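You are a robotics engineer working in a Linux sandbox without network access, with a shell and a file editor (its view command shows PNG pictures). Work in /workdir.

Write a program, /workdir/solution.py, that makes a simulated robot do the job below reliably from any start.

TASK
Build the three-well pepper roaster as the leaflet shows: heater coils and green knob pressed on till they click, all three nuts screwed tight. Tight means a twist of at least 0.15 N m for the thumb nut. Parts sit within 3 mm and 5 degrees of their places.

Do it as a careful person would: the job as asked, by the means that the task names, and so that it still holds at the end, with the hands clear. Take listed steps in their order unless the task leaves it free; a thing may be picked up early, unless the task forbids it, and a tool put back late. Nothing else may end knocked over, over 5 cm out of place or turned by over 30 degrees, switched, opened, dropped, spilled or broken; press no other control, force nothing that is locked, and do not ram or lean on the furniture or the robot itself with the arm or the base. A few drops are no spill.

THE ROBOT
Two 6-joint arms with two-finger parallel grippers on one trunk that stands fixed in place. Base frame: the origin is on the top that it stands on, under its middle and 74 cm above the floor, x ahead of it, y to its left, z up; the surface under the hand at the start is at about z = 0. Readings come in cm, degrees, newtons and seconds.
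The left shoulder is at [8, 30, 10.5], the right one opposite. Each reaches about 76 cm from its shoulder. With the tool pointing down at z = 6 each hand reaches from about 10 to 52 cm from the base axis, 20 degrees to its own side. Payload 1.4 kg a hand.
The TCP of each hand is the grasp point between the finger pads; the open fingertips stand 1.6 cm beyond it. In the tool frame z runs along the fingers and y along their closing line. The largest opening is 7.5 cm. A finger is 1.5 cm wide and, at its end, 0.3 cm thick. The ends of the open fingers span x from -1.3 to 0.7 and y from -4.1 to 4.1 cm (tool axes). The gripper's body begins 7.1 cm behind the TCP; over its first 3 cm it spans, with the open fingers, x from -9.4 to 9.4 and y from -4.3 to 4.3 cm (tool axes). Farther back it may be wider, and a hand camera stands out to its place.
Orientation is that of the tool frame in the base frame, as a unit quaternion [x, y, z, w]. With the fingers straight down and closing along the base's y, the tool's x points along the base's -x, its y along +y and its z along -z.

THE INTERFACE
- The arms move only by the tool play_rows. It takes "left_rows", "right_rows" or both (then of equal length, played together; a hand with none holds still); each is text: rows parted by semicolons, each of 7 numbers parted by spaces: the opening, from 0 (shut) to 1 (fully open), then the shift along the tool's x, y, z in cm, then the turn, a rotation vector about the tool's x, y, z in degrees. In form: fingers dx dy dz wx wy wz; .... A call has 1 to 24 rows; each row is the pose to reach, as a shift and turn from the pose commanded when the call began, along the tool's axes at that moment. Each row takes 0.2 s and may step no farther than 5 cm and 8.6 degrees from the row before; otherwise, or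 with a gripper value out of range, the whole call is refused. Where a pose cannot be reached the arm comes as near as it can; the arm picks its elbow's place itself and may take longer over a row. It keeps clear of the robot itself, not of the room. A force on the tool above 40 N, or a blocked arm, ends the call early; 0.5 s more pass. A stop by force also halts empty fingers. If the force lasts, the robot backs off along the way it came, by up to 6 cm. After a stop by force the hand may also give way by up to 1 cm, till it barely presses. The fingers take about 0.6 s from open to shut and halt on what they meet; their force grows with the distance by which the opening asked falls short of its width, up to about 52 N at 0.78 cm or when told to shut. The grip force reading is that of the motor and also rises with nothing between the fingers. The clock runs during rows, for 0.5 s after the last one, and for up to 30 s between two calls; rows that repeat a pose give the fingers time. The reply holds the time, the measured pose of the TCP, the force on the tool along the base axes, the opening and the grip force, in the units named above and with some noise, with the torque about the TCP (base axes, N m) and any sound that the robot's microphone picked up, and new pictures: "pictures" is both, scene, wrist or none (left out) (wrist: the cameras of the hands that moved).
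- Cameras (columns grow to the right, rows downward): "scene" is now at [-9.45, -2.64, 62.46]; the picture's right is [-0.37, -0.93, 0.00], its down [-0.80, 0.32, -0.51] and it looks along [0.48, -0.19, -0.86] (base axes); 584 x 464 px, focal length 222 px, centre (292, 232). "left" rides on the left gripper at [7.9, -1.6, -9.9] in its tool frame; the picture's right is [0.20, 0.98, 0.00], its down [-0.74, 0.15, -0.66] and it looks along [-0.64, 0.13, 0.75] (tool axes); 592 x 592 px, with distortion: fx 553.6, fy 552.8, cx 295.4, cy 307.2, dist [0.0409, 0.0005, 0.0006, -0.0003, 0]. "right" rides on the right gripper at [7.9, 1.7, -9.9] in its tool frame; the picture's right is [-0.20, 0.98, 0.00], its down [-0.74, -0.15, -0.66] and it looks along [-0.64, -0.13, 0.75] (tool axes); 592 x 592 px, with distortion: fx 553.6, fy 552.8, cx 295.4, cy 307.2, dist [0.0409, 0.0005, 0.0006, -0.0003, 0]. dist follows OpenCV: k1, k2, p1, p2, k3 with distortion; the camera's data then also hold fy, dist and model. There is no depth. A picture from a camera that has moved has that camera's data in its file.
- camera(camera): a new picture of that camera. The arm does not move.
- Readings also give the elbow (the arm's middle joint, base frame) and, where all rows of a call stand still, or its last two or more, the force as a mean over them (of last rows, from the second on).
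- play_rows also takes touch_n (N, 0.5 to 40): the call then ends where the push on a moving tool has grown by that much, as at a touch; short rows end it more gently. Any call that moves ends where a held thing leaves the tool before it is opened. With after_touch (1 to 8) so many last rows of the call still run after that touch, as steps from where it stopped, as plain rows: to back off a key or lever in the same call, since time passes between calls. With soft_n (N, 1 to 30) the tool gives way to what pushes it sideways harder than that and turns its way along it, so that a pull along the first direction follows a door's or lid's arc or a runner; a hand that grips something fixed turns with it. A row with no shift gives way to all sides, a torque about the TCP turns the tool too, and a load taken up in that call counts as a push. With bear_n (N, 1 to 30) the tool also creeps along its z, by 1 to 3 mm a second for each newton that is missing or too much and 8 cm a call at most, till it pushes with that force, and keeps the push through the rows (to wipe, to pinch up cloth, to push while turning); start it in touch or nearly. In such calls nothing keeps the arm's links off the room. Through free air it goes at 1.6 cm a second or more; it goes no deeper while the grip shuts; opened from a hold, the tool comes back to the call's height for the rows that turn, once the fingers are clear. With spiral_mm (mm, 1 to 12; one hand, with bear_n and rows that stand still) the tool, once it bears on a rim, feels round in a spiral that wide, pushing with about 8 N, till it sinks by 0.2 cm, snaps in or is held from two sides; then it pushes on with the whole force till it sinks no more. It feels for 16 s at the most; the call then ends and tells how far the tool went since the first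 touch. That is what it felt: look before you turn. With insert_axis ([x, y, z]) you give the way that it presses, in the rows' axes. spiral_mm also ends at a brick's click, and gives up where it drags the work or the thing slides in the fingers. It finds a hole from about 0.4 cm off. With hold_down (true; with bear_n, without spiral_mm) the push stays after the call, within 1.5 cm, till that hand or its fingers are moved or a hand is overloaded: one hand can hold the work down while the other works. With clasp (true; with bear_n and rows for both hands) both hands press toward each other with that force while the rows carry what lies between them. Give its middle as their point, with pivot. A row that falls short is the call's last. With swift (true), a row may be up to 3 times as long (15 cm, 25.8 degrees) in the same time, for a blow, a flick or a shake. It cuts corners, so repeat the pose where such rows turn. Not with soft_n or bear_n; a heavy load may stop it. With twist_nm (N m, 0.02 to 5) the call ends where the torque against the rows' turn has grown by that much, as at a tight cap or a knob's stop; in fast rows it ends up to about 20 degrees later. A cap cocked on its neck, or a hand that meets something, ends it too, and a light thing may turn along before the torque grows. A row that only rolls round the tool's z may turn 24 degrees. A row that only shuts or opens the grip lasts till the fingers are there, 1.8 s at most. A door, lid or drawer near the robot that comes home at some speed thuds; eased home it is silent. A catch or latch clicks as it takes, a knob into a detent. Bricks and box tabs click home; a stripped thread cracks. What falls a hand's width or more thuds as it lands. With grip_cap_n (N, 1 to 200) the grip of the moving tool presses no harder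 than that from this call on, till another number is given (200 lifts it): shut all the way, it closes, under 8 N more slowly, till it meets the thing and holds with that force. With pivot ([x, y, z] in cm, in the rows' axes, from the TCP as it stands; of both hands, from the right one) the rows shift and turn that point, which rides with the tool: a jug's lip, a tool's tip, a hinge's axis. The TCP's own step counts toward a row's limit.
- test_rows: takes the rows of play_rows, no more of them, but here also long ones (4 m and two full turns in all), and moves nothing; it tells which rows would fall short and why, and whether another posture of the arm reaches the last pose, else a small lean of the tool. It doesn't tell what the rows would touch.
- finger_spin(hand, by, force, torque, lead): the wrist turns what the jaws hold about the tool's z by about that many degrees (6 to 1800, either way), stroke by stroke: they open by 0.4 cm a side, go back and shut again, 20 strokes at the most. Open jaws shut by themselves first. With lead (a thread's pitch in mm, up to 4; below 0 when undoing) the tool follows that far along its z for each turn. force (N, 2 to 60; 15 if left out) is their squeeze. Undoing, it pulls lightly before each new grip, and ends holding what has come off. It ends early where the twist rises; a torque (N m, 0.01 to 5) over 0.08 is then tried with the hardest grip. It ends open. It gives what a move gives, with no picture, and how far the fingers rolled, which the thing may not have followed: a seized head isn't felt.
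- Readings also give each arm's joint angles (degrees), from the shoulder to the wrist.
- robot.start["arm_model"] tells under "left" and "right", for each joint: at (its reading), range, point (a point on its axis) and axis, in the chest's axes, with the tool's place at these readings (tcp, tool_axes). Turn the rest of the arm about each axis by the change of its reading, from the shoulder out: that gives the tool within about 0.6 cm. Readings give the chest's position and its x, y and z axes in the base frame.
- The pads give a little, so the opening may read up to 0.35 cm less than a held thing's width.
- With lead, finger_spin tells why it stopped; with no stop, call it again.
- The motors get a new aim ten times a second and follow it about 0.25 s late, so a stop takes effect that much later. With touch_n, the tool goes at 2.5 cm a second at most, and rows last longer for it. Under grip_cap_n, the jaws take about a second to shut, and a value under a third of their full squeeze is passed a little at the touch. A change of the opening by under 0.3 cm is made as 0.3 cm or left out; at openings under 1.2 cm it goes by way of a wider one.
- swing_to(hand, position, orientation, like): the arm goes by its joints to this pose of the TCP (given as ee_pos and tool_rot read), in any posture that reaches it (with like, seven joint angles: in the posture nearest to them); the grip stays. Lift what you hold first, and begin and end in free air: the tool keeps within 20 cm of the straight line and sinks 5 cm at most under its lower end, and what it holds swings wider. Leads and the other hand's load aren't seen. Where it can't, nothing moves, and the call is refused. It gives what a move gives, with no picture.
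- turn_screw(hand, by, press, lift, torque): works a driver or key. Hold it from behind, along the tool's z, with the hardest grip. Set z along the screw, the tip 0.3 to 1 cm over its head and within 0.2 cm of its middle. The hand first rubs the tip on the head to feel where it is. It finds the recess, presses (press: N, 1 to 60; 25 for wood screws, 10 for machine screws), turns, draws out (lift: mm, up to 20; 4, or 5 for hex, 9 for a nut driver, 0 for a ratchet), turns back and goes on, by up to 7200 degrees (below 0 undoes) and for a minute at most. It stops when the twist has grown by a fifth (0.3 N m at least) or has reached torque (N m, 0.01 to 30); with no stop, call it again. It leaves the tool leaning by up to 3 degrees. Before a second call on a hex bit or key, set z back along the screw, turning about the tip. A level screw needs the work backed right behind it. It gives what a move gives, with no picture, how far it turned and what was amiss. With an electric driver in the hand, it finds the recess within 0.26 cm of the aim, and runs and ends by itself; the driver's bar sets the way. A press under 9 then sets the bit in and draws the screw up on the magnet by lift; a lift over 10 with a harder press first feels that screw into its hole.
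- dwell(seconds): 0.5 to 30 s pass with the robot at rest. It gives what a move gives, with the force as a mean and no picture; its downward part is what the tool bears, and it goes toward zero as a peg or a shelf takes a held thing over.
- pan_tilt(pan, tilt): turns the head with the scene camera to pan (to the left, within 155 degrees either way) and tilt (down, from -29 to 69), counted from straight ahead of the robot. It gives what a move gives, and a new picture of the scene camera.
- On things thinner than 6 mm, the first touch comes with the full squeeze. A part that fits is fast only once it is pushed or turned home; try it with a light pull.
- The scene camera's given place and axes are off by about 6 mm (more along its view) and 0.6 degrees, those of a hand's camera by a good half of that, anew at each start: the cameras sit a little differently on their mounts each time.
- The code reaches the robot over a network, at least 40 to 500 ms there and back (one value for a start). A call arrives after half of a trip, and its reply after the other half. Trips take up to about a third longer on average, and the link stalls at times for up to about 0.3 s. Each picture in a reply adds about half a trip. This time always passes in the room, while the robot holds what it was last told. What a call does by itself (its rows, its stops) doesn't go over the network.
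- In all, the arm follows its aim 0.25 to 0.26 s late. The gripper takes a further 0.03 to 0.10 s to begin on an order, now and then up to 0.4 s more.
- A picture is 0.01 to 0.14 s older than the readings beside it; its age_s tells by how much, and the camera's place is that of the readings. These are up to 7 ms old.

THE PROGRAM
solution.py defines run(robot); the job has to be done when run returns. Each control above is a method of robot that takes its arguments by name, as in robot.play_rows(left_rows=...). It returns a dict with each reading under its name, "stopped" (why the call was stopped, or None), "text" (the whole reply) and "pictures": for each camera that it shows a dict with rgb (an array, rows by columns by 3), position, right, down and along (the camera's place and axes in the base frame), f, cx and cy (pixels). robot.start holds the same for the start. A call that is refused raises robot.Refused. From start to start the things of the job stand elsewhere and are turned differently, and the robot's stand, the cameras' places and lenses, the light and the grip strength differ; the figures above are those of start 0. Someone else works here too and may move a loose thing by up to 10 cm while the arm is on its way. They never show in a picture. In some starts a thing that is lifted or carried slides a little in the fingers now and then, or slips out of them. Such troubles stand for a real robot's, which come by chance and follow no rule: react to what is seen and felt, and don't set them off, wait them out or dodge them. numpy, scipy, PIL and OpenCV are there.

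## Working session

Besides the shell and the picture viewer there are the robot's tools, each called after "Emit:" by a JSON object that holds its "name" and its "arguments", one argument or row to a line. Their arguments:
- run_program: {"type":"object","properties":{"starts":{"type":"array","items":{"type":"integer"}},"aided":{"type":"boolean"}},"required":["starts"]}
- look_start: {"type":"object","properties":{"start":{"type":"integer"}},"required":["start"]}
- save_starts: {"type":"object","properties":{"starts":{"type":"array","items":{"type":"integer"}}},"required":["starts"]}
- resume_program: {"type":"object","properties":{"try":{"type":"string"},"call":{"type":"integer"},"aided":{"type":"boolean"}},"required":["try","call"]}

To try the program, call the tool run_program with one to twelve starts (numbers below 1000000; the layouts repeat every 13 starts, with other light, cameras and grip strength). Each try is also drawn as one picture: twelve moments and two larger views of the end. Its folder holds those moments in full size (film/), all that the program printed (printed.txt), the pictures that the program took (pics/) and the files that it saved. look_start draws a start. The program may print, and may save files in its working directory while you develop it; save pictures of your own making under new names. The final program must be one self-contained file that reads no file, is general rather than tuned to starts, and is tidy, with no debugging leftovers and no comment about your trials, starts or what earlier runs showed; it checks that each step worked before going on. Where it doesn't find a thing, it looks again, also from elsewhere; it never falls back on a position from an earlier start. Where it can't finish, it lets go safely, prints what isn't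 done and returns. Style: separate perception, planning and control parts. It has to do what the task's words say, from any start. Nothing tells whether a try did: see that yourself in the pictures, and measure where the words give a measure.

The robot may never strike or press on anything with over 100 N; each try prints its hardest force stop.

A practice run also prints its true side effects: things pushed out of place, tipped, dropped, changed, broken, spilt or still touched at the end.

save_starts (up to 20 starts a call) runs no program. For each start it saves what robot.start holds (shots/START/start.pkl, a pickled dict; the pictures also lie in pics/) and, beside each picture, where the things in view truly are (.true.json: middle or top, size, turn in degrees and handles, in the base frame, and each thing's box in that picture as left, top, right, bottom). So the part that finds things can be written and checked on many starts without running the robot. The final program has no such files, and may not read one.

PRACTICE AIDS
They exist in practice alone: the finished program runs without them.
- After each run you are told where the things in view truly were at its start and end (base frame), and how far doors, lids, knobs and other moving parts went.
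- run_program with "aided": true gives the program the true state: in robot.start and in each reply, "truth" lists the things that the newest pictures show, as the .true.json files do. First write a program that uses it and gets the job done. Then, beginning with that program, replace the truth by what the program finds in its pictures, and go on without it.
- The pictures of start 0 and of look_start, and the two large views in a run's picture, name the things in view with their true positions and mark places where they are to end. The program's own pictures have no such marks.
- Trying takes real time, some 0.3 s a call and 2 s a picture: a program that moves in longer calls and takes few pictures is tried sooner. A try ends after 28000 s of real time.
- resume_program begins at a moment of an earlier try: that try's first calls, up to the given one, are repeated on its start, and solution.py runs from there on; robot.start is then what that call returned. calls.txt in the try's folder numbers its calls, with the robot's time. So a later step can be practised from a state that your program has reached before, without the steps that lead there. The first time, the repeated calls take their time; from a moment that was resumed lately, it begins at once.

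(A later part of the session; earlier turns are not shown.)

```bash
cd /workdir/dev; ls; wc -l p*.py
```

```text
ba.py
bak
col.py
dbg.py
dv.py
e1.py
e2.py
e3.py
e4.py
e5.py
e6.py
ed.py
g1.py
g2.py
g3.py
g4.py
g4b.py
g5.py
g6.py
g7.py
g8.py
g8a.py
geo.py
kin0.py
lib0.py
mk.sh
mont.py
old
p0_head.py
p1_shapes.py
p2_robot.py
p3_vision.py
p4_fit.py
p5_world.py
p6_plan.py
p7_control.py
p8_job.py
s1.py
sc.py
sf.py
sl.py
sp.py
sr.py
sv.py
t1.py
t10.py
t11.py
t12.py
t13.py
t14.py
t15.py
t16.py
t17.py
t18.py
t19.py
t2.py
t20.py
t21.py
t22.py
t23.py
t24.py
t25.py
t3.py
t4.py
t5.py
t6.py
t7.py
t8.py
t9.py
unused.py
vis0.py
x1.py
x2.py
x3.py
x4.py
x5.py
x6.py
x7.py
x8.py
x9.py
   119 p0_head.py
   100 p1_shapes.py
   151 p2_robot.py
   263 p3_vision.py
   191 p4_fit.py
   414 p5_world.py
   509 p6_plan.py
   257 p7_control.py
   502 p8_job.py
  2506 total
```

```bash
cd /workdir/dev; cat p6_plan.py
```

```text
# ======================================================================================
# Planning: free space, routes and viewpoints. Joint angles here are the true ones.
# ======================================================================================
FAR_ENOUGH, TRAVEL_GAP, SLANT, LEAST_ROOM, HARDEST_PRESS = 4.0, 2.5, 8.0, 2.5, 42.0
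JOINT_WEIGHTS = np.array([1.0, 1.0, 1.0, 0.6, 0.6, 0.4])


class Trouble(Exception):
    """A step cannot go on as planned."""


def _skin(block, spacing):
    """Points on the sides and ends of a block."""
    rings = [ring for low, high in zip(block, block[1:]) for ring in
             np.linspace(low, high, 2 + int(np.linalg.norm(high - low, axis=1).max() / spacing))[:-1]] + [block[-1]]
    lines = [(ring[k], ring[k - 1]) for ring in rings for k in range(4)]
    lines += [((ring[0] + ring[3]) / 2, (ring[1] + ring[2]) / 2) for ring in (block[0], block[-1])]
    return np.vstack([np.linspace(start, end, 1 + int(np.linalg.norm(end - start) / spacing), endpoint=False)
                      for start, end in lines])


def _beads(capsules):
    """Capsules as strings of spheres, in rows of x, y, z and radius."""
    return np.vstack([np.linspace(np.r_[start, radius], np.r_[end, radius], 2 + int(np.linalg.norm(end - start) / radius))
                      for start, end, radius in capsules])


def _as_beads(points, radius):
    return np.c_[points, np.broadcast_to(radius, len(points))]


_FINGER_SKIN = np.vstack([_skin(corners(FINGER[:4]), 0.6), _skin(corners(FINGER[3:]), 1.1)])
FINGER_BEADS = _as_beads(_FINGER_SKIN, 0.035 * (TIP - _FINGER_SKIN[:, 2]))
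CASE_BEADS = {side: np.vstack([_as_beads(_skin(block, 1.3), margin)
                               for block, margin in zip(hand_blocks(side, 0)[2:], (0.4, 1.2))]) for side in SHOULDER}


def hand_beads(side, gap):
    one = FINGER_BEADS + (0, gap / 2, 0, 0)
    return np.vstack([CASE_BEADS[side], one, one * (1, -1, 1, 1)])


def body_beads(body):
    beads = []
    for solid in body.solids:
        angles = np.linspace(0, 2 * np.pi, 6 + int(5 * solid.radius), endpoint=False)
        for height in np.linspace(solid.foot, solid.top, 2 + int((solid.top - solid.foot) / 3)):
            beads.append(np.c_[solid.x + solid.radius * np.cos(angles), solid.y + solid.radius * np.sin(angles),
                               np.full(len(angles), height)])
    return _as_beads(carry(body.frame, np.vstack(beads)), 0.0)


def body_gap(beads, body):
    """The least distance between spheres and a body, up to FAR_ENOUGH."""
    local = (beads[:, :3] - body.place) @ body.frame[:3, :3]
    reach = FAR_ENOUGH + beads[:, 3]
    near = (local[:, 2] < body.height + reach) & (np.hypot(local[:, 0], local[:, 1]) < body.radius + reach)
    if not near.any():
        return FAR_ENOUGH
    (x, y, z), radii, least = local[near].T, beads[near, 3], FAR_ENOUGH
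    for solid in body.solids:
        aside = np.hypot(x - solid.x, y - solid.y) - solid.radius
        for hole_x, hole_y, radius in solid.holes:
            aside = np.maximum(aside, radius - np.hypot(x - hole_x, y - hole_y))
        above = np.maximum(solid.foot - z, z - solid.top)
        distance = np.where((aside > 0) & (above > 0), np.hypot(aside, above), np.maximum(aside, above))
        least = min(least, (distance - radii).min())
    return least


class Space:
    """The room that one arm has, with what it holds, among the things as they are now believed to be.

    With `alone`, the other arm is taken to be parked. Below `floor` there may be things that are not known.
    """

    def __init__(self, world, side, load=None, ignore=(), alone=False, floor=0.0):
        self.side, self.floor, hand = side, floor, world.hands[side]
        self.footing, self.errors, self.here = hand.footing, hand.errors(hand.joints), hand.true_joints
        self.bodies = world.bodies(without=[load, *ignore]) + FEET
        self.load = np.zeros((0, 4)) if load is None else body_beads(Body(SHAPES[load.kind], load.relative))
        other = OTHER[side]
        joints = PARKED[other] if alone else world.hands[other].true_joints
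        gripper = [(*carry(tool_pose(other, joints), [(x, 0, -7), (0, 0, -1)]), 4.5) for x in (-7, 7)]
        self.robot = np.vstack([_beads([POLE]), _beads(arm_capsules(other, joints) + gripper) + (0, 0, 0, 1.8)])
        self.back, self.left, self.right = world.bounds
        self.beside_leaflet = ndimage.distance_transform_edt(np.pad(world.beside_leaflet, 1))[1:-1] - 2.0

    def tool_at(self, joints):
        return self.footing @ tool_pose(self.side, joints)

    def room(self, joints):
        return -90.0 if joints is None else joint_room(joints - self.errors)

    def solve(self, tool, room=LEAST_ROOM):
        joints = joints_for(self.side, inverse(self.footing) @ tool)
        return joints if self.room(joints) >= room else None

    def can_press(self, joints, point):
        """Whether the soft arm can be commanded far enough beyond a posture to press its hardest at a point."""
        aim = joints + bearing_down(self.side, joints, HARDEST_PRESS, point)
        return self.room(aim) >= 0 and guard_gap(self.side, aim - self.errors) >= 0.6

    def gap(self, joints, opening, table=True):
        """The least distance of arm, hand and load from anything else. Without `table`, fingers may go near that."""
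        tool, capsules = self.tool_at(joints), arm_capsules(self.side, joints)
        held = np.vstack([hand_beads(self.side, opening), self.load])
        held[:, :3] = carry(tool, held[:, :3])
        upper, lower = _beads(capsules[:2]), _beads(capsules[2:])
        beads = np.vstack([lower, held])
        x, y, z, radii = beads.T
        beside = np.interp(y, BACK_ROW, self.beside_leaflet)
        leaflet = np.max([0.88 * (self.back + 0.52 * z - x), z - 28, np.where(beside > 0, beside, -99.0)], axis=0)
        walls = np.min([leaflet, 72 - x, self.left - y, y - self.right], axis=0)
        over_table = (z - radii)[:None if table else len(lower) + len(CASE_BEADS[self.side])]
        least = min(FAR_ENOUGH, (walls - radii).min(), over_table.min() - self.floor,
                    2 * guard_gap(self.side, joints - self.errors) - 1.0)
        coarse = np.vstack([upper, lower, held[::12] + (0, 0, 0, 1.0)])
        least = min(least, (cdist(coarse[:, :3], self.robot[:, :3]) - coarse[:, 3:] - self.robot[:, 3]).min() - 1.0)
        low, high = (beads[:, :3] - radii[:, None]).min(0), (beads[:, :3] + radii[:, None]).max(0)
        for body in self.bodies:
            reach = max(body.radius, body.height) + FAR_ENOUGH
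            if (body.place > low - reach).all() and (body.place < high + reach).all():
                least = min(least, body_gap(beads, body))
        return least

    def raised(self, joints, height):
        """A posture with the TCP above its present place, leaning and drawn in no more than the arm needs."""
        tool = self.tool_at(joints)
        if tool[2, 3] >= height:
            return joints
        out = unit((tool[:3, 3] - SHOULDER[self.side]) * (1, 1, 0))
        changes = [(pull, pitch) for pull in (0, 2, 5, 9, 14, -3, -7, -12) for pitch in range(0, 66, 3)]
        for pull, pitch in sorted(changes, key=lambda change: 4 * abs(change[0]) + change[1]):
            found = self.solve(pose(np.r_[tool[:2, 3], height] - pull * out, turn(pitch * np.cross(out, UP)) @ tool[:3, :3]))
            if found is not None:
                return found
        return joints

    def ascent(self, joints, height, slant=0.0):
        """Postures on the way up to a height. With `slant`, the hand first backs off so far along its fingers."""
        steps, tool = [joints], self.tool_at(joints)
        if slant and tool[2, 3] < height:
            backing = (self.solve(tool @ pose(-share * slant * UP), 0.0) for share in (0.25, 0.5, 0.75, 1.0))
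            steps += takewhile(lambda found: found is not None, backing)
        start = self.tool_at(steps[-1])[2, 3]
        for level in np.linspace(start, height, 2 + int(max(height - start, 0) / 3.5))[1:]:
            steps.append(self.raised(steps[-1], level))
        return steps

    def escape(self, height, opening):
        """The way up to a height: upright, unless backing off along the fingers keeps clearer of things."""
        paths = [self.dense(self.ascent(self.here, height, slant)) for slant in (0.0, SLANT)]
        crowding = [sum(np.exp(-2 * self.gap(joints, opening)) for joints in path) for path in paths]
        return paths[int(crowding[1] < 0.7 * crowding[0] - 0.3)]

    def stride(self, start, end):
        """The length of a move, with turns counted as the way that they take the hand's corners."""
        motion = inverse(self.tool_at(start)) @ self.tool_at(end)
        return max(np.linalg.norm(motion[:3, 3]), 0.55 * np.linalg.norm(turn_vector(motion[:3, :3])),
                   0.45 * np.abs(end - start).max())

    def dense(self, stops):
        return np.vstack([np.linspace(start, end, 1 + int(self.stride(start, end) / 1.5), endpoint=False)
                          for start, end in zip(stops, stops[1:])] + [stops[-1]])

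    def _slack(self, path, opening, needed):
        """The gaps along a path, or None where one is less than needed."""
        gaps = np.zeros(len(path))
        for index in np.argsort(np.arange(len(path)) % 4, kind="stable"):
            gaps[index] = self.gap(path[index], opening)
            if gaps[index] < needed(path[index]):
                return None
        return gaps

    def _plain_paths(self, start, goal, slants):
        """The straight way, and those over the top at rising heights, at last with the arm drawn in."""
        lowest = min(self.tool_at(joints)[2, 3] for joints in (start, goal))
        tops = [0.0] + [top for top in (8, 12, 16, 20, 24, 28, 33, 39) if top > lowest]
        for folded, top, slant in product((False, True), tops, product(*slants)):
            up, down = self.ascent(start, top, slant[0]), self.ascent(goal, top, slant[1])[::-1]
            between = [np.r_[end[0], PARKED[self.side][1:5], end[5]] for end in (up[-1], down[0])] if folded else []
            yield self.dense(up + between + down)

    def _winding_path(self, start, goal, clear):
        """Grows a tree of clear steps from each end till the two meet, and straightens the way through them."""
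        chance, trees = np.random.default_rng(0), [[[start]], [[goal]]]

        def grow(tree, target, most):
            branch = min(tree, key=lambda stops: np.linalg.norm((stops[-1] - target) * JOINT_WEIGHTS))
            steps = list(takewhile(clear, self.dense([branch[-1], target])[1:most]))
            tree += [branch + [steps[-1]]] if steps else []
            return branch + steps[-1:]

        for count in range(300):
            one, other = trees[count % 2], trees[1 - count % 2]
            target = one[chance.integers(len(one))][-1] + chance.normal(0, chance.choice((5, 20)), 6) / JOINT_WEIGHTS
            half = grow(one, np.clip(target, JOINT_LOW + 8, JOINT_HIGH - 8), 8)
            rest = grow(other, half[-1], None)
            if np.allclose(half[-1], rest[-1]):
                stops = (half + rest[-2::-1])[::-1 if count % 2 else 1]
                for index in range(len(stops) - 2, 0, -1):
                    if all(map(clear, self.dense([stops[index - 1], stops[index + 1]]))):
                        del stops[index]
                return self.dense(stops)
        raise Trouble(f"the {self.side} arm has no clear way")

    def route(self, goal, opening):
        """A clear path to these joint angles, and the gaps along it. Near its ends it may come as close as they do."""
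        ends = [(self.tool_at(joints)[:3, 3], self.gap(joints, opening)) for joints in (self.here, goal)]

        def needed(joints):
            place = self.tool_at(joints)[:3, 3]
            return min(wanted, *(min(0.7 * gap, gap) - 0.15 + 0.2 * np.linalg.norm(place - end) for end, gap in ends))

        slants = [(0.0, SLANT) if gap < 1.5 else (0.0,) for _, gap in ends]
        margins = (TRAVEL_GAP, 1.6, 1.0, 0.6)
        for wanted, paths in zip(margins, tee(self._plain_paths(self.here, goal, slants), len(margins))):
            for path in paths:
                gaps = self._slack(path, opening, needed)
                if gaps is not None:
                    return path, gaps
        wanted = 1.0
        path = self._winding_path(self.here, goal, lambda joints: self.gap(joints, opening) >= needed(joints))
        return path, np.array([self.gap(joints, opening) for joints in path])

    def viewpoints(self, target, distance, elevations, azimuths):
        """Postures from which the hand's camera sees a point, the handiest first."""
        found, mount = [], inverse(CAMERA_MOUNT[self.side])
        for elevation in elevations:
            for azimuth in azimuths:
                camera = about_z(azimuth) @ about_y(-90 - elevation)
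                for roll in range(0, 360, 30):
                    frame = pose(target - distance * camera[:, 2], camera @ about_z(roll) @ about_x(-9))
                    joints = self.solve(frame @ mount, 6.0)
                    if joints is not None and abs(joints[4] - 90) < 60:
                        found.append(joints)
        for joints in sorted(found, key=lambda joints: np.linalg.norm((joints - self.here) * JOINT_WEIGHTS)):
            if self.gap(joints, WIDEST) >= TRAVEL_GAP + 0.5:
                yield joints


# ======================================================================================
# Planning: where the parts go, and how to hold them
# ======================================================================================
class Grip:
    """How a kind of part is handled.

    tip: height of the fingertips on the part; width: what lies between them; aside: a wall pinch's way from the axis;
    opening, release: the gap before taking it and after; gates: heights over its seat at which it enters a guide;
    rest: the height to which it sinks without being pressed or turned; coax: the push that may help it into a guide.
    """

    def __init__(self, tip, width, opening, release, gates, rest=0.0, aside=0.0, coax=0.0):
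        self.tip, self.width, self.opening, self.release = tip, width, opening, release
        self.gates, self.rest, self.aside, self.coax = gates, rest, aside, coax


GRIPS = {"coil": Grip(5.3, 7.0, WIDEST, WIDEST, (0.65,), rest=0.12, coax=5.0),
         "well": Grip(8.6, 6.0, WIDEST, 7.2, (7.4,)),
         "shell": Grip(8.8, 0.35, 2.6, 1.4, (13.2, 8.2, 1.45), aside=8.86),
         "plate": Grip(0.9, 1.6, 3.6, 3.0, (2.0,)),
         "nut": Grip(0.35, 2.25, 4.0, 3.6, (1.6,), rest=0.7, coax=3.0),
         "lid": Grip(1.75, 1.75, 3.8, 3.2, (0.7,)),
         "knob": Grip(0.45, 2.6, 4.4, 3.2, (0.95,), rest=0.3, coax=6.0)}
SEATS = {"coil": [ring + FLOOR * UP for ring in RINGS], "well": [ring + FLOOR * UP for ring in RINGS],
         "shell": [LEDGE * UP], "plate": [13.6 * UP], "nut": [rod + 14.0 * UP for rod in RODS],
         "lid": [ring + 13.7 * UP for ring in RINGS], "knob": [SHAFT + 2.3 * UP]}
HOVER, NUT_GRIP_LIFT, THREAD_PITCH, BEST_MERIT = 1.0, 0.25, 0.1, 2.8
PITCHES = (0, 7, 14, 21, 28, 35, 42, 50, -10, -20, -28, -36)


def lowest_fingertip(tool):
    return carry(tool, corners(FINGER[:2]))[..., 2].min()


def grasp_pose(kind, pitch, flank):
    """The tool's pose in the frame of a part that it takes with heading zero."""
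    grip, rotation = GRIPS[kind], hand_rotation(0.0, pitch)
    depth = Body(SHAPES[kind], np.eye(4)).height - grip.tip
    pad = rotation @ (-0.15, 0.0, TIP - 0.45 * depth)
    return pose((-pad[0], flank * grip.aside, grip.tip - lowest_fingertip(pose(rotation=rotation))), rotation)


def clearing_lift(body, tool):
    """How far the open hand rises from a pose to be clear of a body."""
    return body.levels[1] - lowest_fingertip(tool) + HOVER


def hand_clears(side, kind, hold):
    """Whether the gripper's body and the camera stay off a part that is held this way."""
    case = CASE_BEADS[side]
    return body_gap(_as_beads(carry(hold, case[:, :3]), case[:, 3]), Body(SHAPES[kind], np.eye(4))) >= 0.5


class Stance:
    """A way to stand at a part or a seat: the part's yaw in the frame of that place, and how good it is."""

    def __init__(self, yaw, merit):
        self.yaw, self.merit = yaw, merit


def comfort(gap):
    return np.sqrt(gap) if gap > 0.1 else 3.2 * gap


def best_stance(space, frame, grasp, lifts, opening, yaws, least_gap):
    """Of the yaws of a grasp about a frame's axis, the one with the most room at the lifts (highest first), or None."""
    reachable = []
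    for yaw in yaws:
        tool, postures = frame @ pose(rotation=about_z(yaw)) @ grasp, []
        for lift in lifts:
            postures.append(space.solve(shifted(tool, lift * UP), LEAST_ROOM if least_gap > 0 else 1.0))
            if postures[-1] is None:
                break
        else:
            room = min(space.room(joints) for joints in postures)
            twisted = max(abs(joints[4] - 90) + 0.25 * abs(joints[5]) for joints in postures)
            reachable.append((0.08 * min(room, 12.0) - 0.006 * twisted, yaw, postures))
    best = None
    for ease, yaw, postures in sorted(reachable, key=lambda found: -found[0]):
        gaps = []
        for joints in postures:
            gaps.append(min(space.gap(joints, opening, table=False), 1.5))
            merit = ease + comfort(min(gaps)) + 0.5 * comfort(gaps[0])
            if gaps[-1] < least_gap or (best is not None and merit <= best.merit):
                break
        else:
            best = Stance(yaw, merit)
    return best


def pick_stance(space, part, grasp, opening, yaws):
    lift = clearing_lift(part.body, part.frame @ grasp)
    return best_stance(space, part.frame, grasp, (lift, 0.0, lift / 2), opening, yaws, 0.1)


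def seat_stance(space, kind, seat, grasp, turned=0.0, least_gap=0.05):
    """`turned` is the yaw of the grasp on a part that has to sit the right way round."""
    grip = GRIPS[kind]
    top = max(grip.gates[0] + HOVER + 0.5, clearing_lift(Body(SHAPES[kind], seat), seat @ grasp))
    yaws = turned + np.arange(0, 360, PERIOD.get(kind, 2 if kind == "knob" else 6))
    if kind in PRESSED:
        postures = [space.solve(seat @ pose(rotation=about_z(yaw)) @ grasp) for yaw in yaws]
        yaws = [yaw for yaw, joints in zip(yaws, postures)
                if joints is not None and space.can_press(joints, seat[:3, 3])]
    bottom = NUT_GRIP_LIFT if kind == "nut" else 0.0
    return best_stance(space, seat, grasp, [top, *np.arange(bottom, top - 1, 2.0)], grip.release, yaws,
                       least_gap - 0.45 * (kind == "knob"))


class Plan:
    """Which arm takes a part, the tool's pose on the part, and how good the stances for taking and setting down are.

    `width` is what will lie between the fingers, and `opening` their gap before that.
    """

    def __init__(self, side, pitch, hold, width, opening, taking, merit):
        self.side, self.pitch, self.hold, self.width, self.opening = side, pitch, hold, width, opening
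        self.taking, self.merit = taking, merit


def plan_transfer(world, part, seat):
    """The best plan for bringing a part to a seat, or None. Grasps that have failed on it are shunned.

    A nut that is hard to get at may be taken with the hand leaning sideways: it squares itself between the pads.
    """
    grip, best = GRIPS[part.kind], None
    spaces = [Space(world, side, None, [part], alone=True) for side in SHOULDER]
    leans = list(product(PITCHES, [0])) + (list(product((-20, -28), (-16, 16))) if part.kind == "nut" else [])
    for (pitch, roll), space, flank in product(leans, spaces, (-1, 1) if grip.aside else (0,)):
        cost = 0.022 * abs(pitch) + 0.02 * abs(roll) + 0.25 * part.failed_grasps.count((space.side, pitch))
        cost += 0.04 * max(pitch - 30, 0) * (part.kind in PRESSED)
        grasp = grasp_pose(part.kind, pitch, flank)
        outdone = best is not None and (BEST_MERIT - cost < best.merit or (roll and best.taking > 2))
        if outdone or not hand_clears(space.side, part.kind, grasp):
            continue
        leaning = pose((0.7 + 0.032 * abs(roll)) * UP, about_x(roll)) @ pose(-0.7 * UP) @ grasp
        for yaws in [[yaw] for yaw in range(0, 360, 6)] if part.kind in PERIOD else [range(0, 360, 6)]:
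            pick = pick_stance(space, part, leaning, grip.opening, yaws)
            stance = pick and seat_stance(space, part.kind, seat, grasp, pick.yaw)
            if stance:
                merit = 0.7 * min(pick.merit, stance.merit) + 0.3 * stance.merit - cost
                if best is None or merit > best.merit:
                    hold = pose(rotation=about_z(pick.yaw)) @ leaning
                    best = Plan(space.side, pitch, hold, grip.width, grip.opening, pick.merit, merit)
    return best


def plan_turning(spaces, seat):
    """The arm and grasp that turn a nut on this seat farthest in a stroke, with the stroke's first and last yaw."""
    found = []
    for space, pitch in product(spaces, PITCHES[1:6]):
        grasp = grasp_pose("nut", pitch, 0)

        def fits(yaw):
            tool = seat @ pose(rotation=about_z(yaw)) @ grasp
            postures = [space.solve(shifted(tool, lift * UP), 5.0) for lift in (NUT_GRIP_LIFT, 1.0, 2.5)]
            return (all(joints is not None for joints in postures) and abs(postures[0][4] - 90) < 40
                    and space.gap(postures[0], GRIPS["nut"].opening, table=False) > 0.15)
        stance = seat_stance(space, "nut", seat, grasp)
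        if stance:
            first, last = (stance.yaw + step * len(list(takewhile(fits, stance.yaw + step * np.arange(1, 30))))
                           for step in (3.0, -3.0))
            found.append((first - last - 1.5 * pitch, space.side, grasp, first, last))
    if not found:
        raise Trouble("no arm can turn the nut")
    return max(found, key=lambda choice: choice[0])[1:]


def free_spots(world, part):
    """A few places on the table where a part can be stood, spread over the best reach of the arms."""
    places, body, spots = table_grid(2.0).reshape(-1, 3), part.body, []
    places = places[world.free_for(part, places, 3.5) & world.within_bounds(places, body.radius + 3, 14)]
    awkwardness = [abs(flat_distance(np.abs(place), SHOULDER["left"]) - 30) + 0.15 * abs(place[1]) for place in places]
    for place in places[np.argsort(awkwardness, kind="stable")]:
        if len(spots) < 12 and all(flat_distance(place, spot) > 7 for spot in spots + part.awkward_places):
            spots.append(place)
    return [pose(spot) for spot in spots]


# A fallen part is held at one of these heights on its axis, and falls upright when it is let go within this tilt.
WAISTS = {"coil": (5.8, 3.7, 1.6), "well": (9.2, 7.4, 5.0, 2.0), "nut": (0.7,), "lid": (0.95,), "knob": (0.7,)}
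STEADY = {"coil": 15, "well": 12, "nut": 35, "lid": 65, "knob": 35}
ON_ITS_SIDE, ON_ITS_HEAD = 2.0, 4.0


def off_table(tool):
    return shifted(tool, max(0.3 - lowest_fingertip(tool), 0.0) * UP)


def plan_setting_down(space, kind, hold, opening, spots, to_beat=-9.0):
    """The merit and the tool's pose for putting a part down, or None.

    It is stood upright if the hold allows that. Else it is laid across the arm's reach, from where it is easy to right,
    and at worst it is left on its head.
    """
    steady, best = STEADY.get(kind, 0), None
    tilts = [(0, 0.0)] + [(sign * share * steady, 0.5 * share) for share in (0.5, 1) for sign in (-1, 1) if steady]
    tilts += [(sign * (tilt + more), ON_ITS_SIDE + tilt / 500 + more / 150)
              for tilt in FALLEN.get(kind, ())[:1] for more in (0, 12, 25) for sign in (-1, 1)] + [(180, ON_ITS_HEAD)]
    square = pose(rotation=about_z(90 - bearing(hold[:3, 1]))) @ hold
    for (tilt, cost), spot in product(tilts, spots):
        if BEST_MERIT - cost < to_beat + 0.2:
            break
        grasp = off_table(resting(kind, tilt) @ square)
        if carry(grasp, CASE_BEADS[space.side][:, :3])[:, 2].min() < 0.5:
            continue
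        lift = clearing_lift(Body(SHAPES[kind], resting(kind, tilt)), grasp) + 1.0
        outward = bearing(spot[:3, 3] - SHOULDER[space.side]) + 180 * (tilt < 0)
        yaws = [yaw for yaw in range(0, 360, 12) if abs(tilt) < 90 or 65 < abs(wrapped(yaw - outward)) < 135]
        stance = best_stance(space, spot, grasp, (0.0, lift, lift / 2), opening, yaws, 0.3)
        if stance and stance.merit - cost > to_beat:
            to_beat = stance.merit - cost
            best = to_beat, spot @ pose(rotation=about_z(stance.yaw)) @ grasp
    return best


def holds_across(part):
    """The pitches and the tool's poses on a fallen part at which the fingers close on the level, across its axis."""
    pad = np.array([-0.2, 0.0, TIP - min(0.6 * part.body.radius, 1.2)])
    headings = bearing(part.frame[:3, 2]) + np.arange(0, 360, 180 if lean(part.frame) < 160 else 20)
    for waist, heading, pitch in product(WAISTS[part.kind], headings, range(-42, 57, 7)):
        rotation = hand_rotation(heading, pitch)
        yield pitch, inverse(part.frame) @ off_table(pose(carry(part.frame, waist * UP) - rotation @ pad, rotation))


def plan_righting(world, part):
    """The best plan for standing a fallen part up. Failing that, for laying it on its side with more room. Or None."""
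    width, spots, choices, best = 2 * part.body.radius, free_spots(world, part), [], None
    opening = min(width + 1.8, WIDEST)
    for space in (Space(world, side, None, [part], alone=True) for side in SHOULDER):
        for pitch, hold in holds_across(part):
            pick = hand_clears(space.side, part.kind, hold) and pick_stance(space, part, hold, opening, [0])
            if pick:
                cost = 0.006 * abs(pitch) + 0.25 * part.failed_grasps.count((space.side, pitch))
                choices.append((0.5 * pick.merit - cost, space, pitch, hold))
    for taking, space, pitch, hold in sorted(choices, key=lambda choice: -choice[0]):
        found = plan_setting_down(space, part.kind, hold, opening, spots, -9.0 if best is None else best.merit - taking)
        if found:
            best = Plan(space.side, pitch, hold, width, opening, taking, taking + found[0])
    return best


def plan_shifting(world, part):
    """A plan for taking a part only to put it down elsewhere, or None."""
    if part.fallen:
        return plan_righting(world, part)
    return next(filter(None, (plan_transfer(world, part, spot) for spot in free_spots(world, part)[:6])), None)


def next_transfer(world, kind):
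    """Pairs the loose parts of a kind with the free seats. Gives the next pair, with its plan if there is one.

    A hard seat comes early, while there is room round it, and a part that is hard to take comes late, likewise.
    """
    parts = [part for part in world.parts if part.kind == kind and part.known]
    free = [seat for seat in SEATS[kind] if not any(part.seated and part.seat is seat for part in parts)]
    loose = [part for part in parts if not part.seated and not part.fallen]
    loose = [part for part in loose if part.carrier is world.base][:1] or loose
    plans = [[plan_transfer(world, part, world.base.frame @ pose(seat))
              if part.carrier is None or part.seat is seat else None for seat in free] for part in loose]
    merits = np.array([[-9.0 if plan is None else plan.merit for plan in row] for row in plans])
    rows = np.arange(len(loose))
    pairing = min(permutations(range(len(free)), len(loose)), key=lambda order: np.exp(-2 * merits[rows, order]).sum())
    chosen = [(part, free[column], row[column]) for part, row, column in zip(loose, plans, pairing)]
    return min(chosen, key=lambda pair: np.inf if pair[2] is None else pair[2].merit + 5 * max(2.4 - pair[2].taking, 0))
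```

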